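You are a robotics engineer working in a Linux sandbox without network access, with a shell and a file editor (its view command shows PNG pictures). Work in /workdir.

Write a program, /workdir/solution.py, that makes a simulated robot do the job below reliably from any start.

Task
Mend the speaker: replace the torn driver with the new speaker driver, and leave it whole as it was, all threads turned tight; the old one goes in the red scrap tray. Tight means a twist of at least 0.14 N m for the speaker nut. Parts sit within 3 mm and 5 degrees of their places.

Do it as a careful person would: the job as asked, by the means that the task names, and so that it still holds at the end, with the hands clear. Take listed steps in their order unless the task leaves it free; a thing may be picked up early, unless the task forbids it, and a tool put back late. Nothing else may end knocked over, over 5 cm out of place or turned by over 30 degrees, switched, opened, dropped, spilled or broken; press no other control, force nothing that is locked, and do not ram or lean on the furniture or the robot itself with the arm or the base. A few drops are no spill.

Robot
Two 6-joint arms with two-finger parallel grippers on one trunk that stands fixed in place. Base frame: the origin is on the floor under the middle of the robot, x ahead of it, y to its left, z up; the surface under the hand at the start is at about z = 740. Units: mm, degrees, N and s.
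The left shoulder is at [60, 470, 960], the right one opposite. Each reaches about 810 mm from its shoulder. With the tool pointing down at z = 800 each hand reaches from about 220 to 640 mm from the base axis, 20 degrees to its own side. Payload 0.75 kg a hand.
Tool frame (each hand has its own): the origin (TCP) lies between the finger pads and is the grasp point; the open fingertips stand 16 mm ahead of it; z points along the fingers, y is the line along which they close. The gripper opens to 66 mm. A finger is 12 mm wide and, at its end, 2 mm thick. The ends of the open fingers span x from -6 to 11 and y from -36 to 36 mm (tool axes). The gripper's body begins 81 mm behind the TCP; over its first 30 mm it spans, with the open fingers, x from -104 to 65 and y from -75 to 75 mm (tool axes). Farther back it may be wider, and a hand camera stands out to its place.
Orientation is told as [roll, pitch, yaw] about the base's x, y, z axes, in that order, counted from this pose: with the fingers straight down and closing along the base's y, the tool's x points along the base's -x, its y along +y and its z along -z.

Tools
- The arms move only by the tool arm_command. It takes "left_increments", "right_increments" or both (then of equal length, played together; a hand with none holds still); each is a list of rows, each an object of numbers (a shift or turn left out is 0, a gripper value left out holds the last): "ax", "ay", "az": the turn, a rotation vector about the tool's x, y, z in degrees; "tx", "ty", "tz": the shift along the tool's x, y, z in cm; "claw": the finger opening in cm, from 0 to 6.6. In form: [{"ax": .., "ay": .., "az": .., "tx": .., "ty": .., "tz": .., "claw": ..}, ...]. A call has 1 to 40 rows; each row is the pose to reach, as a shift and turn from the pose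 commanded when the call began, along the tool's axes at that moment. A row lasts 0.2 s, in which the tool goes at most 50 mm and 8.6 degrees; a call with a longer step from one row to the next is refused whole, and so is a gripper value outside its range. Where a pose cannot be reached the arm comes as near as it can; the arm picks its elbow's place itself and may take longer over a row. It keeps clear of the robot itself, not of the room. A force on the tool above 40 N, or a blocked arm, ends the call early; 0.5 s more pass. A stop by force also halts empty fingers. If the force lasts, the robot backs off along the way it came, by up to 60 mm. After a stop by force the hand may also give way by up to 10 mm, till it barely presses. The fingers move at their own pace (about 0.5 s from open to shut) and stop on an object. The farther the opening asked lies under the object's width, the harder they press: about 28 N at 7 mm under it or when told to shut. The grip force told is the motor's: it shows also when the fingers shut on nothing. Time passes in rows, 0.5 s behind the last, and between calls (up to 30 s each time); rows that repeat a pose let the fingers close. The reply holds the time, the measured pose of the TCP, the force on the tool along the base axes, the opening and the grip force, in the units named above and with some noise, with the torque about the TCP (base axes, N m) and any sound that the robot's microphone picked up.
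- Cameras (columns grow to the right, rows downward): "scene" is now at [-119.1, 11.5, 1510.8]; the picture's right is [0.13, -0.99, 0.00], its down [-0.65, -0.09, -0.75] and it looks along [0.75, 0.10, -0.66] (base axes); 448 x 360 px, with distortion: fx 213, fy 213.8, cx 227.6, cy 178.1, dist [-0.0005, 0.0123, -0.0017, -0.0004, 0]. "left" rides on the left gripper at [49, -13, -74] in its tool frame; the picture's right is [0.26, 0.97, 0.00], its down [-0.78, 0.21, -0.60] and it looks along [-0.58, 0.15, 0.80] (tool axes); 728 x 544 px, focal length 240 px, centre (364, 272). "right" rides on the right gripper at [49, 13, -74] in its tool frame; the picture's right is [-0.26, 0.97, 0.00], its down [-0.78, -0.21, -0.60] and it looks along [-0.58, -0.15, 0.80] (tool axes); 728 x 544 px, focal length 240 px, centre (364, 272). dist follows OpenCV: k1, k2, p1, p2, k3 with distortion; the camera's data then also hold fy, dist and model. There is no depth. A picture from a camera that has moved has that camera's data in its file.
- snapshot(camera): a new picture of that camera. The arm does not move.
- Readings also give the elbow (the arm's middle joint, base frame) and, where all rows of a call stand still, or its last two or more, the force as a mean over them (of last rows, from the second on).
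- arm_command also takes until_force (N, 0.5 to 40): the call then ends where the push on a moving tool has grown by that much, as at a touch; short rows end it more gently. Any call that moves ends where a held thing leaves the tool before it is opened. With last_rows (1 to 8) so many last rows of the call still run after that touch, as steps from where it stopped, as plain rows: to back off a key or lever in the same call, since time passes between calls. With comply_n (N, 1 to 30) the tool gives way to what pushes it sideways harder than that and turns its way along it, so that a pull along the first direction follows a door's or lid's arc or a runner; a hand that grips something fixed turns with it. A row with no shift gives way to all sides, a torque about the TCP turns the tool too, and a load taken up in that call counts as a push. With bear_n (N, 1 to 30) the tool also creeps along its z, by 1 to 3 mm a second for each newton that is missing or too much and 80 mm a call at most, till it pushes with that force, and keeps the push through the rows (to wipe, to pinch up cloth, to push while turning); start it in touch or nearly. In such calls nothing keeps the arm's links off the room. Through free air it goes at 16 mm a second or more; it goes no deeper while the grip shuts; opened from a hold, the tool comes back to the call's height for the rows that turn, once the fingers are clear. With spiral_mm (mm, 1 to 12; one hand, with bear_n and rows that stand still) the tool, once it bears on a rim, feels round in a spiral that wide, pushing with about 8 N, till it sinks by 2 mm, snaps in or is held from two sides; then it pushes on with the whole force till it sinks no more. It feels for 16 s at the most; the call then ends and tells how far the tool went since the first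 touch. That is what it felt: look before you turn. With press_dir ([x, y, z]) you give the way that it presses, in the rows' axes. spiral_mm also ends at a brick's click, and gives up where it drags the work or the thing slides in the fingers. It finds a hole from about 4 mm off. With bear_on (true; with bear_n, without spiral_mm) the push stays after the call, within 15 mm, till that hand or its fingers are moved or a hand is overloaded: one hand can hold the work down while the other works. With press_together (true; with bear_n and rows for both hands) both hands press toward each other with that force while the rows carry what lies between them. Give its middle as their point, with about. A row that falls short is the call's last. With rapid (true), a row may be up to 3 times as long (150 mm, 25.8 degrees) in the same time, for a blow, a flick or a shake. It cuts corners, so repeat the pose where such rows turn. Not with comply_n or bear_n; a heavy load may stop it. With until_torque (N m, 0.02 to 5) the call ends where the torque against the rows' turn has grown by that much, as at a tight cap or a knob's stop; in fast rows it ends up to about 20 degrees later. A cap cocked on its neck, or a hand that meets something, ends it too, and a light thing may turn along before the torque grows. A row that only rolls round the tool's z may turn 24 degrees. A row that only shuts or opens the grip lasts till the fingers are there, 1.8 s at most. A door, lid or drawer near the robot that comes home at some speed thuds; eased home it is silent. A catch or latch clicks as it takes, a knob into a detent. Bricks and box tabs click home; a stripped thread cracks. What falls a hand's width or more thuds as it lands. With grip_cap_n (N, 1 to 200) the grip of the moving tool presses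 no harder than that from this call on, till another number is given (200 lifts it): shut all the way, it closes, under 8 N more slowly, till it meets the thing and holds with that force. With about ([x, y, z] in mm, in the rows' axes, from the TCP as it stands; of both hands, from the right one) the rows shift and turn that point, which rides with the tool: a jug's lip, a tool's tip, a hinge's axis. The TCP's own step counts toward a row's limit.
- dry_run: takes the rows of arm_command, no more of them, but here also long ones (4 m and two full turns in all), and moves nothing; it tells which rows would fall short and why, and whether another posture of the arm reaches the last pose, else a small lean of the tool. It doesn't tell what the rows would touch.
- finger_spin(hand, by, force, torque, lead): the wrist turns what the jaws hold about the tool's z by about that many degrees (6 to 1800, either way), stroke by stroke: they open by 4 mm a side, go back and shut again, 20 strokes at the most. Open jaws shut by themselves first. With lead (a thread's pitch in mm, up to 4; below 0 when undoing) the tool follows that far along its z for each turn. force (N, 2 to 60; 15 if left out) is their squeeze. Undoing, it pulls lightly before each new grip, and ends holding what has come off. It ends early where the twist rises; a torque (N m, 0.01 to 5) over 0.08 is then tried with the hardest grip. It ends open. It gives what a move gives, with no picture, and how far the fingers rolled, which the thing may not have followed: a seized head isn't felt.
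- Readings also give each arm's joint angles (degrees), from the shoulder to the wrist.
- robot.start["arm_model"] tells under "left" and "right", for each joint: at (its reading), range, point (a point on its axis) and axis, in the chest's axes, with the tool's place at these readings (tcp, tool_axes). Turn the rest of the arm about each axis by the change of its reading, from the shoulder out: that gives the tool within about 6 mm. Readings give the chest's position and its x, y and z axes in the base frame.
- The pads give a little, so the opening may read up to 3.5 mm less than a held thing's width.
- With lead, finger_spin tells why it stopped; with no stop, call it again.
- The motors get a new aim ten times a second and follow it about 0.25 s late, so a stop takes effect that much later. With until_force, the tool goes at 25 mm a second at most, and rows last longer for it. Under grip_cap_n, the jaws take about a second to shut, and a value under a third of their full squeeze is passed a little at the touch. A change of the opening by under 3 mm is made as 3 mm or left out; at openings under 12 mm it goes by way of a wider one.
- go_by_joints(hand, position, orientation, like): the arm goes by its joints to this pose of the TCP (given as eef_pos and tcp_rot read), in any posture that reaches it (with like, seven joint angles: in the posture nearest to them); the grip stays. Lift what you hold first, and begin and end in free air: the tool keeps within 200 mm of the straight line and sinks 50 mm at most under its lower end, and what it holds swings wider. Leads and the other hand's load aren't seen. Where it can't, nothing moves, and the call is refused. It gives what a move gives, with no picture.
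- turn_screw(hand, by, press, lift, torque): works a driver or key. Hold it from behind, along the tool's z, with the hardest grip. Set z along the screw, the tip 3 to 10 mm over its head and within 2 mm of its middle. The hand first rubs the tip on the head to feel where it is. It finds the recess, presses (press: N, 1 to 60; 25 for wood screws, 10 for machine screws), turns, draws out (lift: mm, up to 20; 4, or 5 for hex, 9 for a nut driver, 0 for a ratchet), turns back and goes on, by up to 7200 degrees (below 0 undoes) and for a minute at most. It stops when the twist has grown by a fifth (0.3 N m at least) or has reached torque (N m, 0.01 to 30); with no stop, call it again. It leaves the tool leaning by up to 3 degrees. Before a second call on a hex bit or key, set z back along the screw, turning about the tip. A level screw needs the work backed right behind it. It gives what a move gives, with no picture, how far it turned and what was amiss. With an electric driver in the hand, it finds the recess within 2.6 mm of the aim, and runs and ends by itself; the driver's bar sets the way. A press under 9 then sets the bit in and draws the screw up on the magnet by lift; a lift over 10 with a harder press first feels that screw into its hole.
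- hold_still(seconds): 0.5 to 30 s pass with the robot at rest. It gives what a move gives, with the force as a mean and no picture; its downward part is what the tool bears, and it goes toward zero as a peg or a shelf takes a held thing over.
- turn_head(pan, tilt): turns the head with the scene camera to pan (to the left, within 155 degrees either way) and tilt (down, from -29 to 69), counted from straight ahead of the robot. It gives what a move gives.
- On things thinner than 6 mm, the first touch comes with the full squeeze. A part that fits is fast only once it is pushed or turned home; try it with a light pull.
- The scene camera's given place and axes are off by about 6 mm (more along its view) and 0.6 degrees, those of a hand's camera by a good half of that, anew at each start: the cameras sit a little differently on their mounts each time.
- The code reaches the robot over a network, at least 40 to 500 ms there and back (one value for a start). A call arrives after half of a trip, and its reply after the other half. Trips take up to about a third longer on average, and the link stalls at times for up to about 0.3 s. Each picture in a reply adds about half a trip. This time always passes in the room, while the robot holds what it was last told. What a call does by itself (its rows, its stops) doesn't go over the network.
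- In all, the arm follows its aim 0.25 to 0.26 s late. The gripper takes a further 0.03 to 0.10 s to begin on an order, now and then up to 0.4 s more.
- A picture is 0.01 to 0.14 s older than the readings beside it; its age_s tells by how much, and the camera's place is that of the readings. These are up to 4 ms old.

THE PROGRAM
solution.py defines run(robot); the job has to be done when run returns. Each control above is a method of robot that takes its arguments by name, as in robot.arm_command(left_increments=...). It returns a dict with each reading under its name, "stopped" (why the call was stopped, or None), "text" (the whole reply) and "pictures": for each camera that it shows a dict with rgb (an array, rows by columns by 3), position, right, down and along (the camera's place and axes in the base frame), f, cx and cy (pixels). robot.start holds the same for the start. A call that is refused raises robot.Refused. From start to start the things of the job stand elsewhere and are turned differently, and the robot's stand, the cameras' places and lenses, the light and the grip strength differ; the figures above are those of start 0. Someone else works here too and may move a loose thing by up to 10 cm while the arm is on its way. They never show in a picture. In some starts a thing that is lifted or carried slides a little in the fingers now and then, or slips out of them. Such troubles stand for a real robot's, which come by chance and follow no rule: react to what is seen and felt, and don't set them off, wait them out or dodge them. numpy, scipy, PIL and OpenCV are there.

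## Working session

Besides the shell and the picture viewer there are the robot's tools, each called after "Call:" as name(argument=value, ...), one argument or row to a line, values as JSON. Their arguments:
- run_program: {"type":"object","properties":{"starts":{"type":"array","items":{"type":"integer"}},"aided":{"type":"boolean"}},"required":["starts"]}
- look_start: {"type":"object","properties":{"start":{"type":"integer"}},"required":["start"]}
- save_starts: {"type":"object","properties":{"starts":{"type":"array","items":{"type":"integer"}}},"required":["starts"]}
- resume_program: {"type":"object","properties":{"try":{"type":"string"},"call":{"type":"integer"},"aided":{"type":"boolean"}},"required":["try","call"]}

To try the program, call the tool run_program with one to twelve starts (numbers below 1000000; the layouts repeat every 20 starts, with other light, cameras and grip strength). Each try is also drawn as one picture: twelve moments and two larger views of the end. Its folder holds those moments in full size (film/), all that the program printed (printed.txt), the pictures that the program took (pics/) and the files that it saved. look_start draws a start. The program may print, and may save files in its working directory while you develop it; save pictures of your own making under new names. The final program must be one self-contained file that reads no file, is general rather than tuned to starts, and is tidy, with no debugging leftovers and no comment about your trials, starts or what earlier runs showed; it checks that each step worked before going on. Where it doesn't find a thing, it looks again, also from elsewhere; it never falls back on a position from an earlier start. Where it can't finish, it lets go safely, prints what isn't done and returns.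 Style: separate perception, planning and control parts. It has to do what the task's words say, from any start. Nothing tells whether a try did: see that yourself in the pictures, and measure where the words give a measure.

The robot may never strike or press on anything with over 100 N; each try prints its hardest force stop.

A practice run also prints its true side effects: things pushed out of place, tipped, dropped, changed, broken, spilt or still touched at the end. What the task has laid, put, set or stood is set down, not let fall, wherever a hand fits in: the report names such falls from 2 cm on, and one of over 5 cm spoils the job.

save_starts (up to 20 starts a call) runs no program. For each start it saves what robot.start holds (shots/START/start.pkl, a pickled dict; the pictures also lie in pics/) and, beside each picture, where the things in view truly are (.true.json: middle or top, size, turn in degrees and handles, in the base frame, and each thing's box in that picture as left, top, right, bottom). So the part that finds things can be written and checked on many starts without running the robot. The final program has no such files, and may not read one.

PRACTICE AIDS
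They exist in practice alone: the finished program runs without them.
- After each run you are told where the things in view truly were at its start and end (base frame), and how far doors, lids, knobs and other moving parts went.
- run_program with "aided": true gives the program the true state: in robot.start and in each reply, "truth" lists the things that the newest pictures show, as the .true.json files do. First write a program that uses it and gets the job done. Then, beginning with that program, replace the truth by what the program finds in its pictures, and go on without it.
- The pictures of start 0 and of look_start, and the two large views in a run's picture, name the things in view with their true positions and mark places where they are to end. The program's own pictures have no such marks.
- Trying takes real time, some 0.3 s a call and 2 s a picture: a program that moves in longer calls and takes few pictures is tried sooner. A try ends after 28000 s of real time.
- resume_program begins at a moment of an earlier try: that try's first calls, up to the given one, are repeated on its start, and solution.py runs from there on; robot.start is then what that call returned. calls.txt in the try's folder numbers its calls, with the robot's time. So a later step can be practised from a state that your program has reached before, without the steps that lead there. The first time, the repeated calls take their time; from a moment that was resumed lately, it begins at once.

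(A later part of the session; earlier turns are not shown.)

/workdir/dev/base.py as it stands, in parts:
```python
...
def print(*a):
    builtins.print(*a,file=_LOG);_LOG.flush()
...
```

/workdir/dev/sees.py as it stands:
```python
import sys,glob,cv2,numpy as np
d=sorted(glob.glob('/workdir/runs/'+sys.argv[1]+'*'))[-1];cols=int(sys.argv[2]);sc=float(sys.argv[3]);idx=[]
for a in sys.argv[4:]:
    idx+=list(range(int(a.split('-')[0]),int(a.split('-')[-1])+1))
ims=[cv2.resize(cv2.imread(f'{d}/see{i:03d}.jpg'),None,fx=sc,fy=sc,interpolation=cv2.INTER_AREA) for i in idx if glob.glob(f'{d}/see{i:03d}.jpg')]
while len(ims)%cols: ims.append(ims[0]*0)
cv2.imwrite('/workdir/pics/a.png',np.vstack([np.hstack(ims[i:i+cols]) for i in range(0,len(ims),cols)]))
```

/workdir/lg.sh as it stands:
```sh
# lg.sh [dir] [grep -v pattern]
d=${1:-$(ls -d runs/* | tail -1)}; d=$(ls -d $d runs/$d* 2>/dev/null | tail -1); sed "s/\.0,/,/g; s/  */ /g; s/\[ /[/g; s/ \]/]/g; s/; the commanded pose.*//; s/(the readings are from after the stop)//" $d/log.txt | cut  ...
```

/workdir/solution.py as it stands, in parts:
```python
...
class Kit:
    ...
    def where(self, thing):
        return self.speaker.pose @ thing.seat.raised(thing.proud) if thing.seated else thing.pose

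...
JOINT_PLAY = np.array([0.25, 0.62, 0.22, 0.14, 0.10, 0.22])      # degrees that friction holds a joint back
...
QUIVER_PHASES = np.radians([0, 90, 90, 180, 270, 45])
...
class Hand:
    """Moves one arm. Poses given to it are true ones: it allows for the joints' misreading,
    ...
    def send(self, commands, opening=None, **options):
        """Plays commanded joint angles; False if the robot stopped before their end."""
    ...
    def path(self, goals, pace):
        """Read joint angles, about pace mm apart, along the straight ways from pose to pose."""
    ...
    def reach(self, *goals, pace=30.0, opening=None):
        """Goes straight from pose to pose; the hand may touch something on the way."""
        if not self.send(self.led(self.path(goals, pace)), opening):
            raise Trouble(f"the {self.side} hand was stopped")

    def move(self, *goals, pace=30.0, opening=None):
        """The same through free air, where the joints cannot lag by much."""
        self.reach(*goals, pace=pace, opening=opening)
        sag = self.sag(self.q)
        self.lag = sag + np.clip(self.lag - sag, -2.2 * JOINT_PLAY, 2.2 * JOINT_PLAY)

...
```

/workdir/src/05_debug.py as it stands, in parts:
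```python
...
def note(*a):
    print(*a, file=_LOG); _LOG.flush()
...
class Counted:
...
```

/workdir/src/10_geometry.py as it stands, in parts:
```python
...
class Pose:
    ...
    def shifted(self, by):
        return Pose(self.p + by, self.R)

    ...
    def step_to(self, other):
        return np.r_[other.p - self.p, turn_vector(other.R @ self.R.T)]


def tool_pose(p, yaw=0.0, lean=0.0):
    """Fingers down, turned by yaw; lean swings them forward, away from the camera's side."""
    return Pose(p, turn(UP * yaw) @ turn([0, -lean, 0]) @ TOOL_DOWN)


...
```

```bash
cd /workdir; sh lg.sh | grep -v '^ [lr] #' | head -150
```

```text
==== STEP 0 finding the speaker and the new driver call 0 real 0 cpu 0
SPOT speaker [(array([331., 109.]), 92, 103, 0.99), (array([331., 108.]), 92, 103, 0.99), (array([394., 62.]), 6, 60, 0.63), (array([391., 127.]), 5, 89, 0.39), (array([330., 131.]), 92, 103, 0.7)]
SPOT new driver [(array([393., 345.]), 90, 61, 0.84), (array([300., 180.]), 90, 24, 0.58), (array([194., 199.]), 90, 62, 0.34), (array([195., 123.]), 90, 62, 0.39), (array([859., -314.]), 90, 61, 0.28)]
SPOT scrap tray [(array([332., -187.]), 107, 91, 1.0)]
SEE 1 l speaker n=49 share=1.00 step [-15.5 -10.7 1.5 -1.8 2.2 -1.] surprise 1
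 at [330.9 110.1 750.] 90.7 off [0. 0.1 0.1 -2.9 -0.1 0.1] err [4.9 4.1] -1.3
SEE 2 l new driver n=64 share=0.84 step [2.6 2. -2.4 -0.2 0.1 0.3] surprise 3
 at [402. 345.7 750.] 90.0 off [0.1 1. -1.5 -3.1 0.6 -0.1] err [9. 3.7] 0.0
==== STEP 1 bringing the speaker within reach of both hands call 7 real 16 cpu 6
SEE 3 l speaker n=88 share=1.00 step [1.4 -1.1 1.7 -0.3 -0.5 0.] surprise 2
 at [334.3 106.2 750.] 90.4 off [0.1 1.4 -1.9 -3. 1. -0.2] err [8.3 0.2] -1.6
SEE 4 l speaker n=64 share=0.72 step [0.8 -0.1 -0.8 -0.4 0. 0.] surprise 2
 at [334.3 108.5 750.] 91.9 off [0.1 1.1 -1.6 -3.2 1.1 1.4] err [8.3 2.5] -0.1
 settle [0.4 -1.1 4.6 -1. -0.3 0.2]
 settle [-0.7 0.9 0.8 -0.2 0.1 0.2]
SEE 5 l speaker n=59 share=0.29 held [0. -0. 0.3 -0.1 -0.2 -0.]
SEE 6 l speaker n=59 share=0.25 held [0. -0. 0.4 -0.1 -0.2 -0.]
SEE 7 l speaker n=74 share=1.00 step [1.6 1.3 0.1 0.4 -0.3 -0.1] surprise 1
 at [358.4 92.1 750.] 90.1 off [0.1 1.1 -1.6 -3. 1.1 1.6] err [7.4 2.1] 1.1
==== STEP 2 taking the grille off call 25 real 61 cpu 11
SEE 8 l speaker n=88 share=0.97 step [-0.9 -3.5 0.5 -0.6 0.3 0.2] surprise 6
 at [358.5 91.7 750.] 90.0 off [0. 0.9 -1.1 -3.2 0.9 1.2] err [7.5 1.7] 1.0
SEE 9 l speaker n=88 share=0.93 step [0.6 -0.2 0.2 -0.7 -0.5 -0.1] surprise 4
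 at [357.8 93.1 750.] 90.0 off [-0. 0.9 -1.1 -3.2 1.1 1.3] err [6.8 3.1] 1.0
 settle [-2.8 -0.3 -1.4 0.5 0.4 -0.6]
 settle [0.9 -1. 0.2 -0.1 -0.1 0.]
 settle [1.1 0. 0.1 0. -0. -0.1]
SEE 10 r speaker n=98 share=0.69 step [-7.4 -2.8 2.5 1.6 -1. 0.8] surprise 6
 at [352.2 87.6 750.] 89.1 off [0.6 -0.4 -0.1 -2.1 -0.8 4.3] err [1.2 -2.4] 0.1
SEE 11 r speaker n=38 share=0.87 step [-4. 2.1 -0.2 0.2 0.4 0.5] surprise 4
 at [350.2 85.1 750.] 88.9 off [0.4 -0.9 1.1 -0.5 -1.1 2.6] err [-0.8 -4.9] -0.1
 settle [-1.5 2.2 2.1 0.2 0.1 -0.1]
 settle [-2.2 2. 1.4 0.1 0.2 0.3]
 settle [1.3 -0.2 1.2 -0. -0. -0.1]
 settle [-0.2 0.5 0.6 0.2 -0.1 0.]
SEE 12 l grille n=65 share=0.85 held [-1.7 -0.1 -0.6 0.2 0.4 0.2]
==== STEP 3 taking the first nut off call 68 real 158 cpu 17
SEE 13 l speaker n=170 share=0.87 step [0.5 3. -3.9 0.3 0. -0.1] surprise 7
 at [349.7 88.2 750.] 89.0 off [1.3 0.4 -0.9 -3.3 1.1 1.8] err [-2.3 -2.8] -1.0
SEE 14 l speaker n=168 share=0.88 step [-0.7 -0.5 -0.9 -0.2 -0. 0.] surprise 3
 at [348.2 87.9 750.] 89.1 off [1.4 0.3 -0.8 -3.2 1.1 2.] err [-3.8 -3.1] -0.9
 settle [-0.9 -2.9 3.9 -0.7 -0.2 -0.3]
 settle [0.5 -2.3 4.4 -0.7 -0.3 -0.1]
 settle [-0.3 -0.1 2.5 -0.2 -0. -0.1]
 settle [0.9 -0.5 2.5 -0.3 -0.1 0.]
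SEE 15 l speaker n=100 share=0.98 step [2.6 -0.2 0.3 -0.1 -0.7 0.] surprise 5
 at [349.2 88.6 750.] 89.3 off [1.3 0.3 -0.7 -3.1 1.2 2.] err [-2.8 -2.4] -0.7
 settle [-1.1 3. -4.7 0.8 0.5 -0.]
 settle [-0.5 1.5 -2.6 0.3 0.1 0.1]
 settle [1. -1.2 2.6 -0.4 -0.3 0.1]
 settle [-0.1 -0.1 2.5 -0.2 -0. 0.1]
SEE 16 l speaker n=97 share=0.18 step [-0.1 -2.3 2.3 -0.5 -0.1 1.] surprise 16
SEE 17 l speaker n=126 share=0.94 step [-12.1 -1.8 1.5 0.1 -0.1 8.8] surprise 3
 at [336.2 87.5 750.] 98.2 off [1.4 0.2 -0.4 -3.1 1.1 2.1] err [-5.8 0.5] 0.2
TROUBLE the speaker was not where it had been
SEE 18 l speaker n=169 share=0.87 step [-0.4 -3.2 -1.6 0. 0.1 0.1] surprise 9
 at [336.6 84.9 750.] 98.1 off [1.3 0.2 -0.6 -3.1 1.4 1.9] err [-5.4 -2.1] 0.1
SEE 19 l speaker n=168 share=0.88 step [0.5 0.3 -0.2 0. 0.1 -0.1] surprise 2
 at [337.5 85.2 750.] 97.9 off [1.3 0.3 -0.7 -3.1 1.4 1.8] err [-4.5 -1.8] -0.1
 settle [0.8 0.1 0.2 -0. -0.1 -0.1]
SEE 20 l speaker n=80 share=0.62 step [-1.1 0. 0.7 -0.4 2.6 0.2] surprise 39
 at [341. 85.1 750.] 98.1 off [1.4 0.3 -0.8 -3.6 1.1 2.] err [-1. -1.9] 0.1
 settle [0.2 -0.3 -4.1 0.3 0.3 -0.1]
 settle [1.3 -1.6 0.1 -0.3 -0.3 -0.]
 settle [-1.4 0.7 -0.5 0.1 0.3 0.]
 settle [-0.3 0.8 0.3 0. -0.1 -0.2]
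SEE 21 l speaker n=73 share=0.79 step [-4.7 -5.1 2.6 -1. 1.5 5.3] surprise 103
 at [338.7 81.8 750.] 103.5 off [1.4 0.5 -0.9 -3.9 1.1 2.1] err [2.7 -0.2] -0.5
 settle [0.1 0.5 1.3 0.1 0.1 0.]
SEE 22 l nut n=25 share=0.64 held [-2. -0. 1.1 0. -1.5 -0.]
SEE 23 l nut n=24 share=0.71 held [0.6 -0. -0.9 0. 0.4 0.]
The speaker is mended and the torn driver lies in the scrap tray.
```

```bash
cd /workdir; sh lg.sh | sed -n '/STEP 3/,$p' | cut -c1-170
```

```text
==== STEP 3 taking the first nut off call 68 real 158 cpu 17
 l #69 t=137.5 n=10 p=[348.9 -15.5 905.5] q6=146 lag=[0.2 -0.1 0.9 0.2 -0.6 0.3] F=[-5.6 8.2 -2.] T=[-0.06 0.01 -0.06] w=65.9 
SEE 13 l speaker n=170 share=0.87 step [0.5 3. -3.9 0.3 0. -0.1] surprise 7
 at [349.7 88.2 750.] 89.0 off [1.3 0.4 -0.9 -3.3 1.1 1.8] err [-2.3 -2.8] -1.0
 l #71 t=139.7 n=5 p=[350.8 17.6 852.2] q6=144 lag=[-0.2 -1.6 1.1 0.4 -0.4 -0.1] F=[5. -7.9 -0.6] T=[0.05 -0.01 0.04] w=65.9 
SEE 14 l speaker n=168 share=0.88 step [-0.7 -0.5 -0.9 -0.2 -0. 0.] surprise 3
 at [348.2 87.9 750.] 89.1 off [1.4 0.3 -0.8 -3.2 1.1 2.] err [-3.8 -3.1] -0.9
 l #73 t=143.1 n=10 p=[348. 20.8 853.1] q6=145 lag=[0.2 -0.4 -0.1 0.2 -0.2 -0.2] F=[-3.4 6.6 0.2] T=[0. -0.01 -0.07] w=65.9 
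 settle [-0.9 -2.9 3.9 -0.7 -0.2 -0.3]
 l #74 t=145.7 n=10 p=[346.6 20.2 852.6] q6=145 lag=[0. -0.4 -0.2 0.1 -0.2 -0.1] F=[-2.5 4.5 -0.6] T=[-0.07 0. -0.04] w=65.9 
 settle [0.5 -2.3 4.4 -0.7 -0.3 -0.1]
 l #75 t=148.3 n=10 p=[347.4 18. 854.5] q6=145 lag=[-0. -0.3 0.1 0.1 0.1 -0.1] F=[-0.4 1.1 -1.9] T=[-0.04 -0.04 -0.06] w=65.9 
 settle [-0.3 -0.1 2.5 -0.2 -0. -0.1]
 l #76 t=150.9 n=10 p=[346.3 18.4 854.5] q6=145 lag=[-0.1 -0.2 -0.1 0.1 0. -0.1] F=[-1. 1. -1.5] T=[-0.04 -0.03 -0.01] w=65.9 
 settle [0.9 -0.5 2.5 -0.3 -0.1 0.]
 l #77 t=152.2 n=1 p=[345.9 18.2 860.9] q6=145 lag=[-0.3 -0.8 -0.1 0. -0.3 -0.] F=[0. -0.5 -3.3] T=[-0.02 -0.07 0.04] w=38.0 
 l #78 t=155.6 n=13 p=[347.4 15.6 865.] q6=-140 lag=[-0.3 -0.4 0. -0.1 0.3 -0.1] F=[2.7 -2.9 -1.6] T=[-0.05 -0.01 0.04] w=38.0 
SEE 15 l speaker n=100 share=0.98 step [2.6 -0.2 0.3 -0.1 -0.7 0.] surprise 5
 at [349.2 88.6 750.] 89.3 off [1.3 0.3 -0.7 -3.1 1.2 2.] err [-2.8 -2.4] -0.7
 l #80 t=156.8 n=1 p=[347.3 16.3 865.] q6=-140 lag=[-0.2 -0.4 -0. -0.1 0.4 -0.1] F=[1.5 -3.5 -1.1] T=[-0.02 0.01 0.03] w=38.0 
 l #81 t=159.3 n=10 p=[349.4 15.6 864.7] q6=-140 lag=[-0.1 0.4 0.3 0. 0.3 -0.1] F=[-0.1 -1.1 1.1] T=[-0.01 -0.03 -0.02] w=38.0 
 settle [-1.1 3. -4.7 0.8 0.5 -0.]
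 l #82 t=161.9 n=10 p=[348.9 17.1 862.6] q6=-140 lag=[-0. 0. 0.4 -0. -0.2 0.1] F=[-0.2 1.1 -0.3] T=[-0.03 -0.07 -0.01] w=38.0 
 settle [-0.5 1.5 -2.6 0.3 0.1 0.1]
 l #83 t=164.5 n=10 p=[347.3 19.8 857.4] q6=-140 lag=[-0. -0.2 -0.2 -0. -0.1 0.2] F=[-3.5 4.1 -1.4] T=[-0.05 -0.04 0.01] w=38.0 
 settle [1. -1.2 2.6 -0.4 -0.3 0.1]
 l #84 t=167.1 n=10 p=[348.4 18.7 857.5] q6=-140 lag=[-0. -0.3 0. 0.1 0.1 0.] F=[0.1 -0.2 -1.7] T=[0.04 0. -0.04] w=38.0 
 settle [-0.1 -0.1 2.5 -0.2 -0. 0.1]
 l #85 t=170.9 n=16 p=[349.1 17.1 840.3] q6=-140 lag=[0. 0.3 -0. -0.1 0.4 0.1] F=[3.3 -4.1 0.5] T=[0. -0.02 0.02] w=38.0 
 l #86 t=171.7 n=1 p=[349.1 17.2 840.2] q6=-140 lag=[-0. 0.2 0. -0. 0.3 -0.] F=[1.2 -3.8 -0.8] T=[-0.01 0.02 0.] w=38.0 
 l #87 t=172.9 n=2 p=[350.4 19.4 839.8] q6=-140 lag=[0.2 0.3 -0.2 0.2 0.2 -0.] F=[1.7 -2.6 1.5] T=[0.12 0.05 -0.02] w=20.1 
 l #88 t=176.1 n=13 p=[345.5 14.6 841.] q6=129 lag=[-0.4 0.4 -0.2 -0.2 0.6 0.6] F=[0.2 -0.9 -0.2] T=[0.02 -0.12 -0.06] w=20.3 
 l #89 t=177.1 n=2 p=[346. 16.3 841.3] q6=130 lag=[-0.4 0.4 -0.1 -0. 0.2 0.2] F=[-0.6 -0.9 0.1] T=[0.03 0.05 -0.04] w=33.2 
 l #90 t=180.3 n=13 p=[346.1 17.6 841.2] q6=-139 lag=[-0.2 0.4 -0.1 -0.1 -0.1 -0.5] F=[-3.5 3.3 0.3] T=[0. 0. 0.09] w=33.2 
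 l #91 t=181.5 n=2 p=[346.4 17. 841.3] q6=-140 lag=[-0.2 0.4 -0.1 -0.2 0. -0.2] F=[1.5 -2.3 1.3] T=[0.21 0.04 0.03] w=20.3 
 l #92 t=184.7 n=13 p=[346.7 17. 841.7] q6=129 lag=[-0.2 0.4 -0.1 -0.1 -0. 0.6] F=[0.5 -2.4 5.3] T=[0.1 -0.01 -0.06] w=20.3 
 l #93 t=185.8 n=2 p=[347.5 17.2 841.8] q6=130 lag=[-0.2 0.4 -0. 0.1 -0. -0.] F=[0.3 1.7 0.2] T=[-0.03 0.03 -0.07] w=33.4 
 l #94 t=189.0 n=13 p=[347.3 16.8 840.9] q6=-139 lag=[-0.2 0.4 -0.2 -0. 0.4 -0.8] F=[0.5 -1.8 -0.2] T=[-0.02 -0.08 0.05] w=33.4 
 l #95 t=190.2 n=2 p=[347.2 16.8 840.8] q6=-140 lag=[-0.2 0.5 -0.3 -0.1 0.5 -0.5] F=[1.7 -4.4 1.3] T=[0.17 0.05 0.1] w=20.3 
 l #96 t=193.4 n=13 p=[346.7 16.4 841.5] q6=129 lag=[-0.2 0.4 -0.1 -0.2 0.3 0.8] F=[2.7 -3. 2.8] T=[0.1 -0.08 -0.07] w=20.3 
 l #97 t=194.6 n=2 p=[347.2 16.8 841.4] q6=130 lag=[-0.2 0.4 -0.1 -0.1 0.2 0.4] F=[1.4 -1.2 -0.1] T=[0. 0.06 -0.06] w=33.2 
 l #98 t=195.9 n=1 p=[345.6 19.9 861.3] q6=130 lag=[-0.5 -0.4 -1.1 0. 0.5 0.1] F=[-0.2 -0.2 -3.1] T=[-0.11 0. -0.07] w=38.4 
 l #99 t=199.2 n=13 p=[348.9 19.3 865.3] q6=-139 lag=[-0.2 -0.3 0.1 0.1 0. -0.8] F=[1.5 -2.6 -0.9] T=[0.03 0.02 0.05] w=38.4 
SEE 16 l speaker n=97 share=0.18 step [-0.1 -2.3 2.3 -0.5 -0.1 1.] surprise 16
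 l #101 t=207.7 n=27 p=[350. 87.6 956.4] q6=-3 lag=[-0.2 -0.2 0.1 -0.3 0.7 0.7] F=[4.5 -6.6 0.7] T=[-0.03 0. -0.1] w=65.9 
SEE 17 l speaker n=126 share=0.94 step [-12.1 -1.8 1.5 0.1 -0.1 8.8] surprise 3
 at [336.2 87.5 750.] 98.2 off [1.4 0.2 -0.4 -3.1 1.1 2.1] err [-5.8 0.5] 0.2
TROUBLE the speaker was not where it had been
 l #103 t=215.0 n=30 p=[350.7 -9.5 911.1] q6=155 lag=[0.3 0.9 -0.2 -0. -0.4 0.5] F=[-4.8 8.8 -1.7] T=[0.02 -0.02 -0.06] w=65.9 
SEE 18 l speaker n=169 share=0.87 step [-0.4 -3.2 -1.6 0. 0.1 0.1] surprise 9
 at [336.6 84.9 750.] 98.1 off [1.3 0.2 -0.6 -3.1 1.4 1.9] err [-5.4 -2.1] 0.1
 l #105 t=216.8 n=4 p=[346.4 14.7 859.9] q6=154 lag=[-0.3 -0.8 0.7 0.1 -0.5 -0.4] F=[4.5 -7.4 -1.3] T=[0.03 -0.03 0.04] w=65.9 
SEE 19 l speaker n=168 share=0.88 step [0.5 0.3 -0.2 0. 0.1 -0.1] surprise 2
 at [337.5 85.2 750.] 97.9 off [1.3 0.3 -0.7 -3.1 1.4 1.8] err [-4.5 -1.8] -0.1
 l #107 t=219.8 n=10 p=[346.3 15.8 858.5] q6=154 lag=[-0. 0. -0. -0.1 -0. -0.2] F=[1.6 -2.1 0.2] T=[-0.06 0. 0.04] w=65.9 
 settle [0.8 0.1 0.2 -0. -0.1 -0.1]
 l #108 t=221.1 n=1 p=[347.3 15.8 863.3] q6=154 lag=[-0.3 -0.6 -0.4 0. 0.3 -0.1] F=[1.8 -4.2 -1.9] T=[0.07 0.01 -0.04] w=38.0 
 l #109 t=224.5 n=14 p=[347.7 16.4 866.4] q6=-139 lag=[-0.2 -0.4 -0.2 -0.1 -0.3 -0.7] F=[-0.4 0.1 -1.9] T=[-0.06 0.02 0.06] w=38.0 
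SEE 20 l speaker n=80 share=0.62 step [-1.1 0. 0.7 -0.4 2.6 0.2] surprise 39
 at [341. 85.1 750.] 98.1 off [1.4 0.3 -0.8 -3.6 1.1 2.] err [-1. -1.9] 0.1
 l #111 t=228.0 n=1 p=[349.6 14.9 868.4] q6=-140 lag=[-0.2 -0.4 0.3 -0.1 -0.6 -0.4] F=[-1.6 1.1 -1.4] T=[-0.07 0.01 0.07] w=38.0 
 l #112 t=230.8 n=11 p=[350.7 16.1 865.8] q6=-140 lag=[-0. 0.7 -0.4 0. 0.2 -0.1] F=[0. 0.7 -0.5] T=[-0.02 -0.03 -0.03] w=38.0 
 settle [0.2 -0.3 -4.1 0.3 0.3 -0.1]
 l #113 t=233.4 n=10 p=[349.6 17.4 861.5] q6=-140 lag=[0. 0.2 -0.3 -0.1 -0.2 0.] F=[-2.5 3.6 -1.] T=[-0.05 -0.02 -0.01] w=38.0 
 settle [1.3 -1.6 0.1 -0.3 -0.3 -0.]
 l #114 t=236.0 n=10 p=[352.2 15.1 862.1] q6=-140 lag=[0. -0.1 0.2 0.2 0.1 -0.] F=[0.5 -1.1 0.1] T=[0.06 0. 0.01] w=38.0 
 settle [-1.4 0.7 -0.5 0.1 0.3 0.]
 l #115 t=238.6 n=10 p=[351.1 15. 861.3] q6=-140 lag=[0. -0.2 0.4 -0.1 -0.2 -0.2] F=[1.3 -3.3 -0.3] T=[-0.01 0.01 -0.03] w=38.0 
 settle [-0.3 0.8 0.3 0. -0.1 -0.2]
 l #116 t=242.6 n=17 p=[350.1 15.4 839.8] q6=-140 lag=[-0. 0.1 -0.1 -0.2 0.1 -0.2] F=[-0.5 0.5 -0.1] T=[-0.08 -0.04 0.02] w=38.0 
 l #117 t=243.3 n=1 p=[350.1 15.4 839.8] q6=-140 lag=[-0. 0.1 -0.1 -0.2 0.1 -0.2] F=[0. 0.5 -1.] T=[-0.08 0. 0.03] w=38.0 
 l #118 t=244.5 n=2 p=[351.1 16.4 839.8] q6=-140 lag=[0.1 0.1 -0.1 -0.1 0. -0.] F=[-0.9 -0.1 0.4] T=[0.13 -0.03 0.02] w=20.3 
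 l #119 t=247.7 n=13 p=[348.7 13.2 840.5] q6=129 lag=[-0.3 0.1 -0. -0.1 0.3 0.8] F=[-1.5 1.7 -0.3] T=[-0.18 0.04 -0.09] w=20.3 
 l #120 t=248.7 n=2 p=[348.8 14.4 840.7] q6=130 lag=[-0.3 0.1 -0.1 0.1 0. 0.] F=[-0.7 0.8 0.4] T=[0.09 0.03 -0.05] w=33.2 
 l #121 t=251.9 n=13 p=[349.6 14.4 841.1] q6=-139 lag=[-0.2 0.1 0.1 0. -0. -0.8] F=[-0.5 0.1 0.7] T=[0.03 0.01 0.05] w=33.2 
 l #122 t=253.1 n=2 p=[350.1 14.8 841.] q6=-140 lag=[-0.1 0.1 0.1 0. -0.1 0.] F=[0.3 -0.6 0.8] T=[0.13 0.03 0.01] w=20.3 
 l #123 t=256.2 n=13 p=[349.6 14.3 841.5] q6=129 lag=[-0.2 0.2 0.1 -0.1 -0. 0.8] F=[3.7 -4.8 3.1] T=[-0.01 -0.01 -0.08] w=20.3 
 l #124 t=257.4 n=2 p=[349.9 14.9 841.3] q6=130 lag=[-0.1 0.2 -0. -0. -0. 0.5] F=[0.5 -0.9 -0.5] T=[-0.07 0.01 -0.05] w=33.2 
 l #125 t=260.6 n=13 p=[350.7 13.8 842.2] q6=-140 lag=[-0.1 0.2 0.2 -0. 0.1 -0.5] F=[0.3 -0.1 -0.6] T=[0. -0.07 0.09] w=33.2 
 l #126 t=261.8 n=2 p=[350.7 14.5 842.2] q6=-140 lag=[-0.1 0.2 0.2 -0. -0.1 -0.1] F=[-1.5 2.2 0.] T=[-0.05 0.05 -0.05] w=20.3 
 l #127 t=265.0 n=13 p=[350. 13.6 842.7] q6=129 lag=[-0.1 0.1 0.3 -0.3 -0.2 1.4] F=[0.4 1.2 0.2] T=[-0.09 -0.12 -0.08] w=20.3 
 l #128 t=266.0 n=2 p=[350.4 14. 842.7] q6=130 lag=[-0.1 0.1 0.4 -0.1 -0.3 0.4] F=[-2.3 2.8 -0.5] T=[-0.05 0.01 -0.05] w=33.2 
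 l #129 t=266.8 n=1 p=[349.6 16.2 862.4] q6=130 lag=[-0.3 -0.8 -0.5 -0.1 0.3 0.3] F=[0.4 -1.3 -2.3] T=[-0.09 -0.01 -0.06] w=38.4 
 l #130 t=270.0 n=13 p=[351.5 16.2 866.4] q6=-139 lag=[-0.2 -0.6 0. -0. -0.3 -0.9] F=[1.7 -3. -0.6] T=[-0.07 0.01 0.05] w=38.4 
SEE 21 l speaker n=73 share=0.79 step [-4.7 -5.1 2.6 -1. 1.5 5.3] surprise 103
 at [338.7 81.8 750.] 103.5 off [1.4 0.5 -0.9 -3.9 1.1 2.1] err [2.7 -0.2] -0.5
 l #132 t=271.2 n=1 p=[352.3 16.4 865.6] q6=-139 lag=[-0.2 -0.6 0. 0. -0.3 -0.6] F=[1. -3. -1.9] T=[-0.06 0.01 0.09] w=38.4 
 l #133 t=273.9 n=10 p=[354.9 13.2 862.] q6=-140 lag=[-0. -0.1 -0.1 0. 0.3 -0.] F=[-1.1 2.4 -1.1] T=[0.01 -0.05 0.06] w=38.4 
 settle [0.1 0.5 1.3 0.1 0.1 0.]
 l #134 t=277.8 n=16 p=[356. 12.4 844.6] q6=-140 lag=[0. 0.3 0. -0. 0.2 0.] F=[-2.8 3.7 0.7] T=[-0.02 -0.04 -0.02] w=38.4 
 l #135 t=278.6 n=1 p=[355.2 13.6 844.7] q6=-140 lag=[0. 0.3 0.1 -0.1 -0.2 0.] F=[-3.5 4.6 -0.2] T=[-0.04 -0.09 0.] w=38.4 
 l #136 t=279.8 n=2 p=[355.4 13.4 844.7] q6=-140 lag=[0.1 0.3 0.2 -0.1 -0.3 0.] F=[-0.8 0.3 2.] T=[0.1 0.03 -0.02] w=19.9 
 l #137 t=283.0 n=13 p=[356.2 11.3 845.3] q6=129 lag=[-0.1 0.3 0.2 0. 0.3 0.8] F=[4.6 -4.4 0.1] T=[0.12 0.09 -0.11] w=18.4 
 l #138 t=284.2 n=2 p=[355.8 11.6 844.9] q6=129 lag=[-0. 0.3 0.2 -0.1 0.2 0.6] F=[1.9 -3.8 0.8] T=[0.01 -0.05 -0.08] w=33.4 
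 l #139 t=287.4 n=13 p=[354.5 13.6 844.9] q6=-139 lag=[-0. 0.3 0.2 -0.2 -0.5 -0.5] F=[-4.7 4.8 -0.2] T=[-0.03 -0.07 0.05] w=33.4 
 l #140 t=288.6 n=2 p=[355.5 14.5 844.5] q6=-140 lag=[0.1 0.3 0.1 -0.2 -0.5 0.] F=[-0.7 2.3 0.8] T=[-0.02 0.08 0.01] w=20.5 
 l #141 t=291.8 n=13 p=[357.1 15.1 844.9] q6=129 lag=[0.2 0.3 0.1 0.1 -0.3 1.] F=[0. 2.2 3.8] T=[-0.02 -0.18 -0.08] w=20.5 
 l #142 t=292.9 n=2 p=[357.4 13.6 844.7] q6=130 lag=[0.2 0.3 0.1 0. 0.1 0.3] F=[1.2 -0.1 0.2] T=[0. 0.03 -0.03] w=33.4 
 l #143 t=296.1 n=13 p=[356.7 14.2 844.6] q6=-139 lag=[0.2 0.4 0. -0. -0.1 -0.6] F=[0.3 -0.8 0.] T=[0.04 0.03 0.04] w=33.4 
 l #144 t=297.3 n=2 p=[357.2 14.4 844.6] q6=-140 lag=[0.2 0.3 0.1 0.1 -0.1 -0.4] F=[-0.1 0.6 0.4] T=[-0.08 0.09 0.03] w=20.5 
 l #145 t=300.5 n=13 p=[356.8 14.5 845.1] q6=129 lag=[0.2 0.4 0.1 0. -0.3 0.6] F=[-4.4 5.5 0.3] T=[-0.06 0.01 -0.04] w=20.5 
 l #146 t=301.7 n=2 p=[357.3 13.4 845.2] q6=130 lag=[0.2 0.3 0.2 0. 0. 0.1] F=[0.9 -0.7 0.3] T=[0.1 -0.02 -0.02] w=33.4 
 l #147 t=304.9 n=13 p=[356.4 14.1 846.] q6=-139 lag=[0.2 0.3 0.4 -0.1 -0.6 -0.7] F=[-2.6 4.9 -0.5] T=[-0.04 -0.05 0.06] w=33.4 
 l #148 t=306.1 n=2 p=[356.7 14.2 845.9] q6=-140 lag=[0.2 0.3 0.4 -0. -0.6 -0.2] F=[-0.5 1.7 2.7] T=[0.12 0.06 0.08] w=20.5 
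 l #149 t=309.3 n=13 p=[357.4 14.8 846.2] q6=129 lag=[0.2 0.5 0.1 0.1 -0.3 0.7] F=[-1.7 1.8 1.4] T=[-0.01 -0.07 -0.07] w=20.5 
 l #150 t=310.4 n=2 p=[357. 13.9 846.] q6=130 lag=[0.3 0.4 0.1 -0.2 -0.2 0.5] F=[-0.3 1. -0.1] T=[-0.03 0.08 -0.02] w=32.5 
 l #151 t=312.0 n=5 p=[356.3 14.2 846.] q6=40 lag=[0.2 0.4 0.1 -0.2 -0.4 -0.4] F=[-4.1 5. -0.2] T=[0.02 -0.04 0.06] w=32.5 
 l #152 t=313.2 n=2 p=[356.3 14.8 846.4] q6=40 lag=[0.2 0.4 0.2 -0.2 -0.6 -0.1] F=[-4.3 7.1 -0.6] T=[-0.08 0.01 0.08] w=20.3 
 l #153 t=316.8 n=15 p=[355.8 15.6 852.3] q6=40 lag=[-0. -0.3 0.3 0.1 -0.6 -0.1] F=[-0.2 1. -1.9] T=[-0.05 0.01 -0.03] w=20.3 
 l #154 t=320.4 n=15 p=[355.2 17.1 867.3] q6=40 lag=[0. -0.2 0. 0. -0.4 0.1] F=[0.2 1.3 -0.8] T=[0.03 0.07 -0.06] w=20.3 
SEE 22 l nut n=25 share=0.64 held [-2. -0. 1.1 0. -1.5 -0.]
 l #156 t=325.0 n=17 p=[270.2 208.7 791.3] q6=19 lag=[-0.1 1.4 0.3 -0.6 -0.5 0.3] F=[0.6 -0.9 1.5] T=[0.05 0.02 0.] w=20.3 
SEE 23 l nut n=24 share=0.71 held [0.6 -0. -0.9 0. 0.4 0.]
 l #158 t=328.1 n=8 p=[272.7 208.1 771.3] q6=19 lag=[0.4 1.3 0.2 -0.2 0.3 0.8] F=[-0.8 2.1 8.3] T=[0.14 0.04 -0.03] w=20.3 
 l #159 t=329.2 n=3 p=[272.7 208.1 771.3] q6=19 lag=[0.4 1.4 0.3 -0.2 0.3 0.7] F=[-0.7 1.4 8.8] T=[0.05 -0.04 -0.04] w=20.3 
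 l #160 t=330.2 n=2 p=[272.4 207.1 770.5] q6=19 lag=[-0. -0.2 0.1 -0.3 0.2 0.2] F=[-0.1 -1. -2.8] T=[0.01 -0.06 0.02] w=38.4 
 l #161 t=331.6 n=4 p=[273.5 205.6 796.8] q6=19 lag=[-0. -0.3 -0.1 -0.2 0.1 0.4] F=[-0.6 0.6 -3.5] T=[-0.09 -0.02 -0.01] w=38.4 
The speaker is mended and the torn driver lies in the scrap tray.
```

```bash
cd /workdir; python3 dev/sees.py 021 4 0.55 4-6 10-17 20-23
```

```text
(no output)
```

View /workdir/pics/a.png

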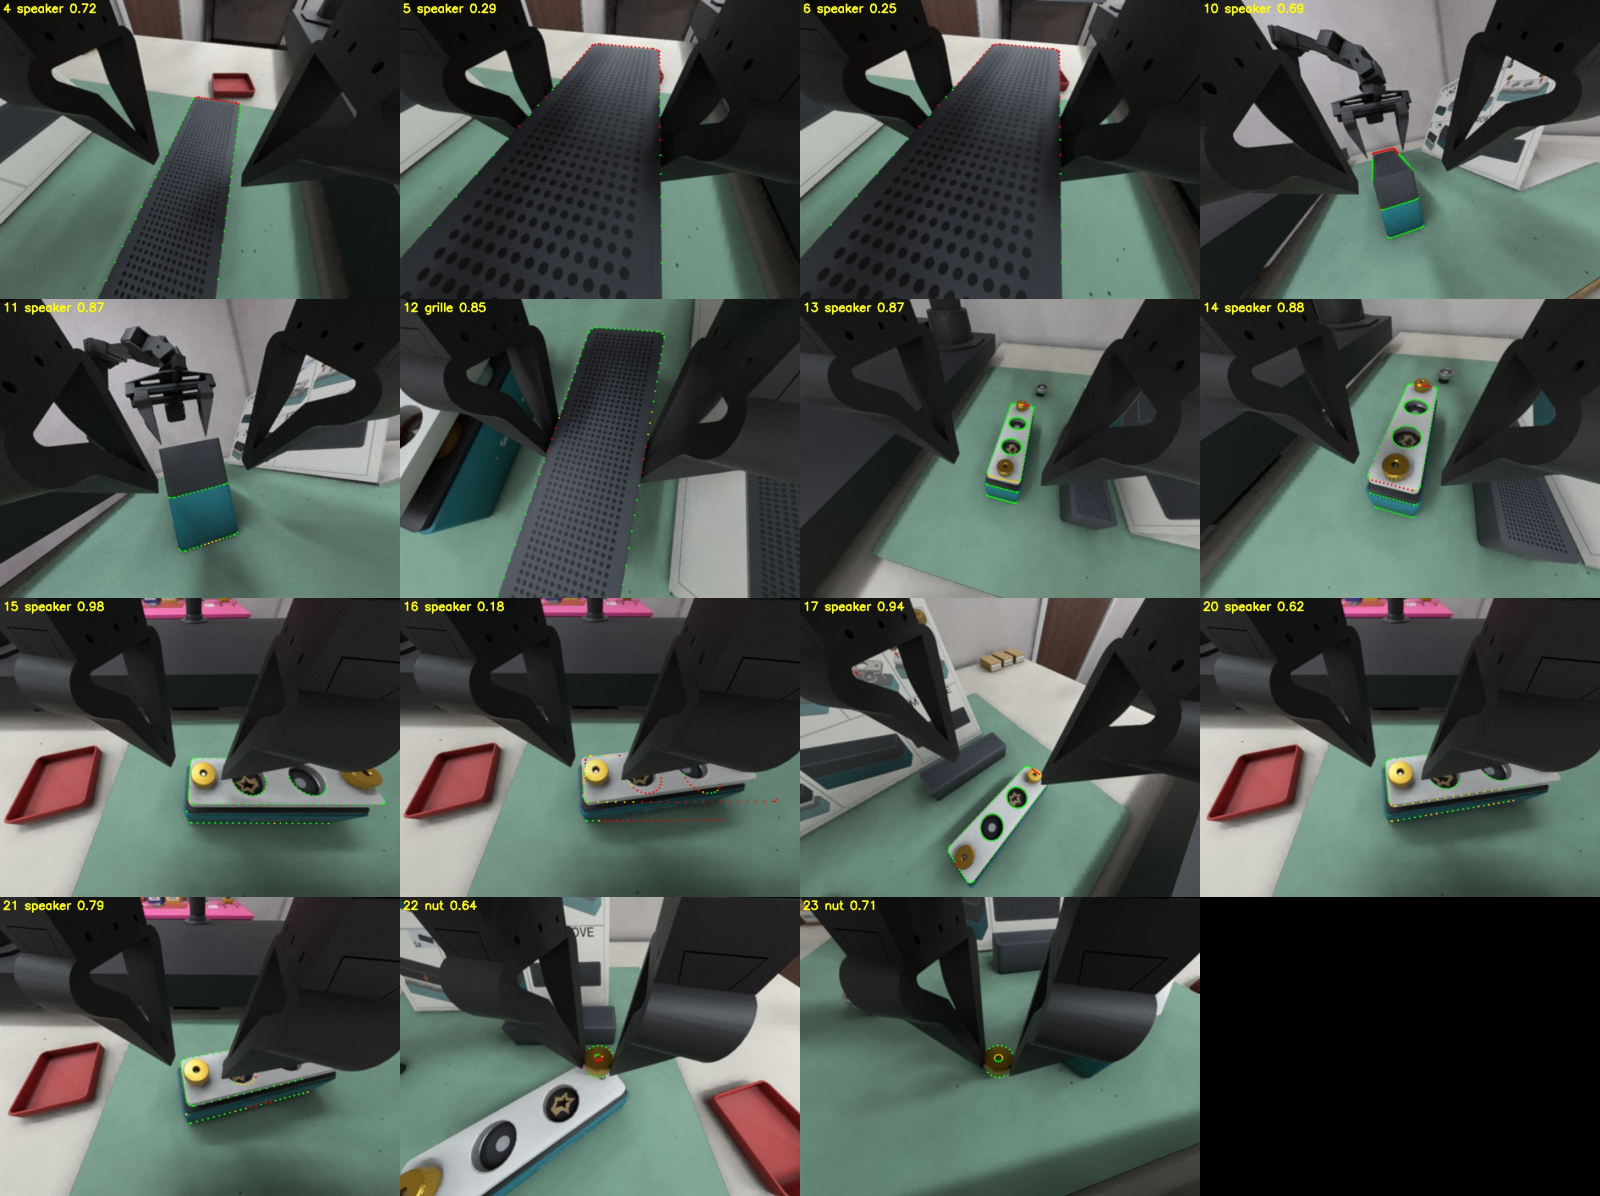

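```bash
cd /workdir; cat > dev/e5.py <<'E'
def run(robot):
    robot=Counted(robot)
    L=Hand(robot,'left');rng=np.random.default_rng(0)
    base=tool_pose([355,40,870],90)
    L.move(base)
    def err(g): return g.step_to(L.pose)
    def quiv(q,S,period):
        return [q+s*JOINT_PLAY*np.sin(2*np.pi/period*k+QUIVER_PHASES) for k,s in enumerate(S)]
    for name,S,period in (('A',np.linspace(2.4,.8,16),4),('B',np.linspace(2.0,.8,18),6),('C',np.linspace(3,1,12),4)):
        E=[]
        for i in range(7):
            g=base.shifted(rng.uniform(-8,8,3));L.reach(g,pace=10);q=L.path([g],10)[-1]
            L.send(quiv(q,S,period)+[q]);E.append(np.r_[err(g)[:3],L.lag])
        E=np.array(E);print(name,'mean',E.mean(0),'std',E.std(0))
    E=[]
    for i in range(10):
        g=base.shifted(rng.uniform(-8,8,3));q=L.path([g],10)[-1];way=np.zeros(6);row=[]
        for k in range(5):
            e=q-L.q;s=np.sign(e)*(np.abs(e)>0.025);q0=L.q.copy()
            cmd=np.where(s==0,L.q+L.lag,np.where(s==way,L.q+L.lag+e,q+s*0.7*JOINT_PLAY))
            L.send([cmd]);way=np.where(s==0,way,s);row.append(err(g)[:3]);note('   e',q-L.q,'moved',L.q-q0,'lag',L.lag)
        E.append(row)
    E=np.array(E);print('D rms',np.sqrt((E**2).mean(0)))
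    # friction boundaries
    for j in range(5):
        out=[]
        for s in(1,-1):
            for k in range(5):
                c=L.q+L.lag;c[j]+=s*JOINT_PLAY[j]*(1.5 if k==0 else .5);q0=L.q[j];L.send([c]);out.append(f"{L.lag[j]:.2f}/{L.q[j]-q0:.2f}")
        print(j,out)
E
cat src/10_geometry.py src/05_debug.py src/[2-5]*.py dev/e5.py > solution.py
```

```text
(no output)
```

Call:
run_program(
  starts=[12,4,9],
  aided=true,
)

```text
start 12: the program ran to its end; ended at 244 s after 143 calls; force stops 5, the hardest at 51 N; side effects: none; picture: runs/022_start12/film.png
truly, at the start (base frame, mm): speaker body middle [326.0, 106.0, 789.0], turned -88.0 degrees; speaker driver middle [393.0, 342.0, 763.0], turned -19.0 degrees; speaker grille middle [326.0, 106.0, 817.0], turned -88.0 degrees; red scrap tray top [322.0, -188.0, 744.0], turned -74.0 degrees; scrap tray middle [322.0, -188.0, 750.0], turned -74.0 degrees; work board middle [461.0, 208.0, 745.0], turned -88.0 degrees; speaker leaflet middle [635.0, 213.0, 883.0], turned -88.0 degrees
truly, at the end (base frame, mm): speaker body middle [309.0, 102.0, 789.0], turned -77.0 degrees; speaker driver middle [393.0, 342.0, 763.0], turned -19.0 degrees; speaker grille middle [309.0, 102.0, 817.0], turned -77.0 degrees; red scrap tray top [322.0, -188.0, 744.0], turned -74.0 degrees; work board middle [461.0, 208.0, 745.0], turned -88.0 degrees; speaker leaflet middle [635.0, 213.0, 883.0], turned -88.0 degrees; scrap tray middle [322.0, -188.0, 750.0], turned -74.0 degrees
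A mean [-18.34  59.89  77.86   2.06  15.49 -11.07   0.65  -5.66  30.9 ] std [1.73 2.85 4.37 0.17 0.85 0.98 0.15 0.36 0.78]
B mean [-21.63  60.17  76.22   1.73  15.4  -11.24   0.74  -5.96  31.66] std [1.53 1.45 0.81 0.2  0.36 0.65 0.09 0.34 0.22]
C mean [-24.83  63.93  70.35   1.52  15.89 -13.3    1.01  -4.83  31.75] std [2.99 3.07 6.38 0.32 0.29 1.5  0.38 0.84 0.39]
D rms [[25.51 42.33 52.75]
 [17.58 28.52 44.91]
 [11.21 41.44 19.57]
 [32.67 47.45 10.93]
 [31.74 47.21 12.34]]
0 ['10.64/0.21', '10.50/0.26', '10.57/0.05', '10.50/0.20', '10.53/0.09', '10.14/0.02', '10.02/0.00', '9.92/-0.02', '9.89/-0.10', '9.89/-0.12']
1 ['6.34/0.59', '6.14/0.51', '5.88/0.57', '6.13/0.06', '6.10/0.34', '5.15/0.02', '4.82/0.01', '4.56/-0.05', '4.58/-0.33', '4.84/-0.57']
2 ['-18.69/0.60', '-18.94/0.36', '-18.87/0.04', '-18.70/-0.06', '-18.70/0.11', '-18.73/-0.29', '-18.63/-0.21', '-18.86/0.12', '-19.09/0.11', '-19.16/-0.03']
3 ['0.32/0.00', '0.39/0.00', '0.46/0.00', '0.14/0.39', '0.21/-0.00', '-0.04/0.04', '-0.06/-0.05', '-0.18/0.05', '-0.25/-0.00', '0.20/-0.52']
4 ['12.57/-0.03', '12.71/-0.09', '12.95/-0.19', '13.00/0.00', '13.04/0.01', '12.82/0.06', '12.77/0.00', '12.74/-0.01', '12.73/-0.04', '12.54/0.14']

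start 4: the program ran to its end; ended at 185 s after 143 calls; force stops 0; side effects: none; picture: runs/022_start4/film.png
truly, at the start (base frame, mm): speaker body middle [422.0, 101.0, 789.0], turned -120.0 degrees; speaker driver middle [393.0, -67.0, 763.0], turned -46.0 degrees; speaker grille middle [422.0, 101.0, 817.0], turned -120.0 degrees; red scrap tray top [398.0, -292.0, 744.0], turned -86.0 degrees; scrap tray middle [398.0, -292.0, 750.0], turned -86.0 degrees; work board middle [452.0, 130.0, 745.0], turned -91.0 degrees; speaker leaflet middle [626.0, 128.0, 883.0], turned -91.0 degrees
truly, at the end (base frame, mm): speaker body middle [422.0, 101.0, 789.0], turned -120.0 degrees; speaker driver middle [393.0, -67.0, 763.0], turned -46.0 degrees; speaker grille middle [422.0, 101.0, 817.0], turned -120.0 degrees; red scrap tray top [398.0, -292.0, 744.0], turned -86.0 degrees; work board middle [452.0, 130.0, 745.0], turned -91.0 degrees; speaker leaflet middle [626.0, 128.0, 883.0], turned -91.0 degrees; scrap tray middle [398.0, -292.0, 750.0], turned -86.0 degrees
A mean [ 1.49 -0.48 -3.6   0.05 -0.66  0.49  0.15 -0.04 -0.04] std [0.76 0.6  0.78 0.08 0.12 0.16 0.08 0.17 0.05]
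B mean [ 1.1  -0.52 -3.99  0.01 -0.72  0.52  0.15 -0.11  0.02] std [0.54 0.55 0.59 0.02 0.11 0.14 0.11 0.09 0.06]
C mean [ 1.13 -0.61 -4.12  0.01 -0.73  0.52  0.15 -0.07 -0.02] std [0.74 0.62 1.   0.05 0.17 0.2  0.1  0.12 0.06]
D rms [[1.29 1.56 4.83]
 [0.7  0.83 1.73]
 [1.18 0.98 1.79]
 [1.05 1.29 1.99]
 [1.35 0.98 2.1 ]]
0 ['0.21/0.02', '0.31/0.02', '0.39/0.05', '0.18/0.33', '0.24/0.07', '-0.15/0.02', '-0.29/0.01', '-0.41/-0.00', '-0.29/-0.24', '-0.39/-0.02']
1 ['-0.21/-0.07', '0.01/0.09', '0.12/0.21', '0.41/0.02', '0.27/0.45', '-0.87/0.20', '-1.18/0.01', '-1.53/0.04', '-1.18/-0.66', '-1.51/0.02']
2 ['0.45/0.19', '0.51/0.05', '0.62/-0.00', '0.65/0.09', '0.75/0.00', '0.50/-0.08', '0.35/0.05', '0.31/-0.08', '0.21/-0.01', '0.39/-0.29']
3 ['0.37/-0.09', '0.44/-0.00', '0.44/0.06', '0.51/-0.00', '0.59/-0.00', '0.43/-0.05', '0.29/0.06', '0.22/0.00', '0.15/-0.00', '0.08/-0.00']
4 ['0.17/-0.12', '0.23/-0.01', '0.51/-0.23', '0.56/0.00', '0.12/0.50', '-0.06/0.03', '-0.28/0.17', '-0.29/-0.04', '-0.03/-0.31', '-0.12/0.04']

start 9: the program ran to its end; ended at 233 s after 143 calls; force stops 0; side effects: none; picture: runs/022_start9/film.png
truly, at the start (base frame, mm): speaker body middle [308.0, -23.0, 789.0], turned -100.0 degrees; speaker driver middle [451.0, 195.0, 763.0], turned 68.0 degrees; speaker grille middle [308.0, -23.0, 817.0], turned -100.0 degrees; red scrap tray top [404.0, -289.0, 744.0], turned -74.0 degrees; scrap tray middle [404.0, -289.0, 750.0], turned -74.0 degrees; work board middle [468.0, 144.0, 745.0], turned -90.0 degrees; speaker leaflet middle [641.0, 144.0, 883.0], turned -90.0 degrees
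truly, at the end (base frame, mm): speaker body middle [308.0, -23.0, 789.0], turned -100.0 degrees; speaker driver middle [451.0, 195.0, 763.0], turned 68.0 degrees; speaker grille middle [308.0, -23.0, 817.0], turned -100.0 degrees; red scrap tray top [404.0, -289.0, 744.0], turned -74.0 degrees; work board middle [468.0, 144.0, 745.0], turned -90.0 degrees; scrap tray middle [404.0, -289.0, 750.0], turned -74.0 degrees; speaker leaflet middle [641.0, 144.0, 883.0], turned -90.0 degrees
A mean [-0.46 -0.14 -3.56 -0.05 -0.52  0.23 -0.01 -0.13 -0.18] std [0.81 0.93 1.24 0.07 0.08 0.29 0.06 0.19 0.07]
B mean [-0.33  0.09 -3.08 -0.01 -0.46  0.21 -0.03 -0.17 -0.22] std [0.63 0.58 0.94 0.05 0.1  0.13 0.04 0.09 0.04]
C mean [-0.05 -0.48 -4.09 -0.04 -0.59  0.26  0.01  0.01 -0.18] std [0.67 0.74 1.4  0.09 0.17 0.15 0.08 0.12 0.09]
D rms [[1.71 1.5  4.27]
 [0.81 0.82 1.25]
 [0.89 1.2  1.39]
 [1.3  1.   1.46]
 [0.62 1.14 1.83]]
0 ['0.27/0.30', '0.37/0.02', '0.47/0.03', '0.49/0.11', '0.39/0.22', '-0.02/0.04', '-0.17/0.02', '-0.28/-0.02', '-0.38/-0.02', '-0.41/-0.10']
1 ['0.17/-0.02', '0.26/0.22', '0.47/0.09', '0.28/0.51', '0.55/0.04', '-0.22/-0.16', '-0.47/-0.05', '-0.73/-0.05', '-1.06/0.01', '-1.32/-0.05']
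2 ['0.58/0.07', '0.53/0.17', '0.32/0.32', '0.30/0.12', '0.39/0.02', '0.06/-0.00', '-0.04/-0.01', '0.10/-0.25', '0.23/-0.24', '0.14/-0.02']
3 ['0.10/0.06', '0.17/-0.00', '0.20/0.04', '0.36/-0.09', '0.43/-0.00', '0.22/0.00', '0.15/-0.00', '0.08/-0.00', '-0.05/0.06', '-0.12/-0.00']
4 ['-0.28/0.04', '-0.33/0.10', '-0.21/-0.07', '-0.18/0.02', '-0.14/0.01', '-0.31/0.01', '-0.45/0.10', '-0.41/-0.09', '-0.47/0.01', '-0.41/-0.11']
```

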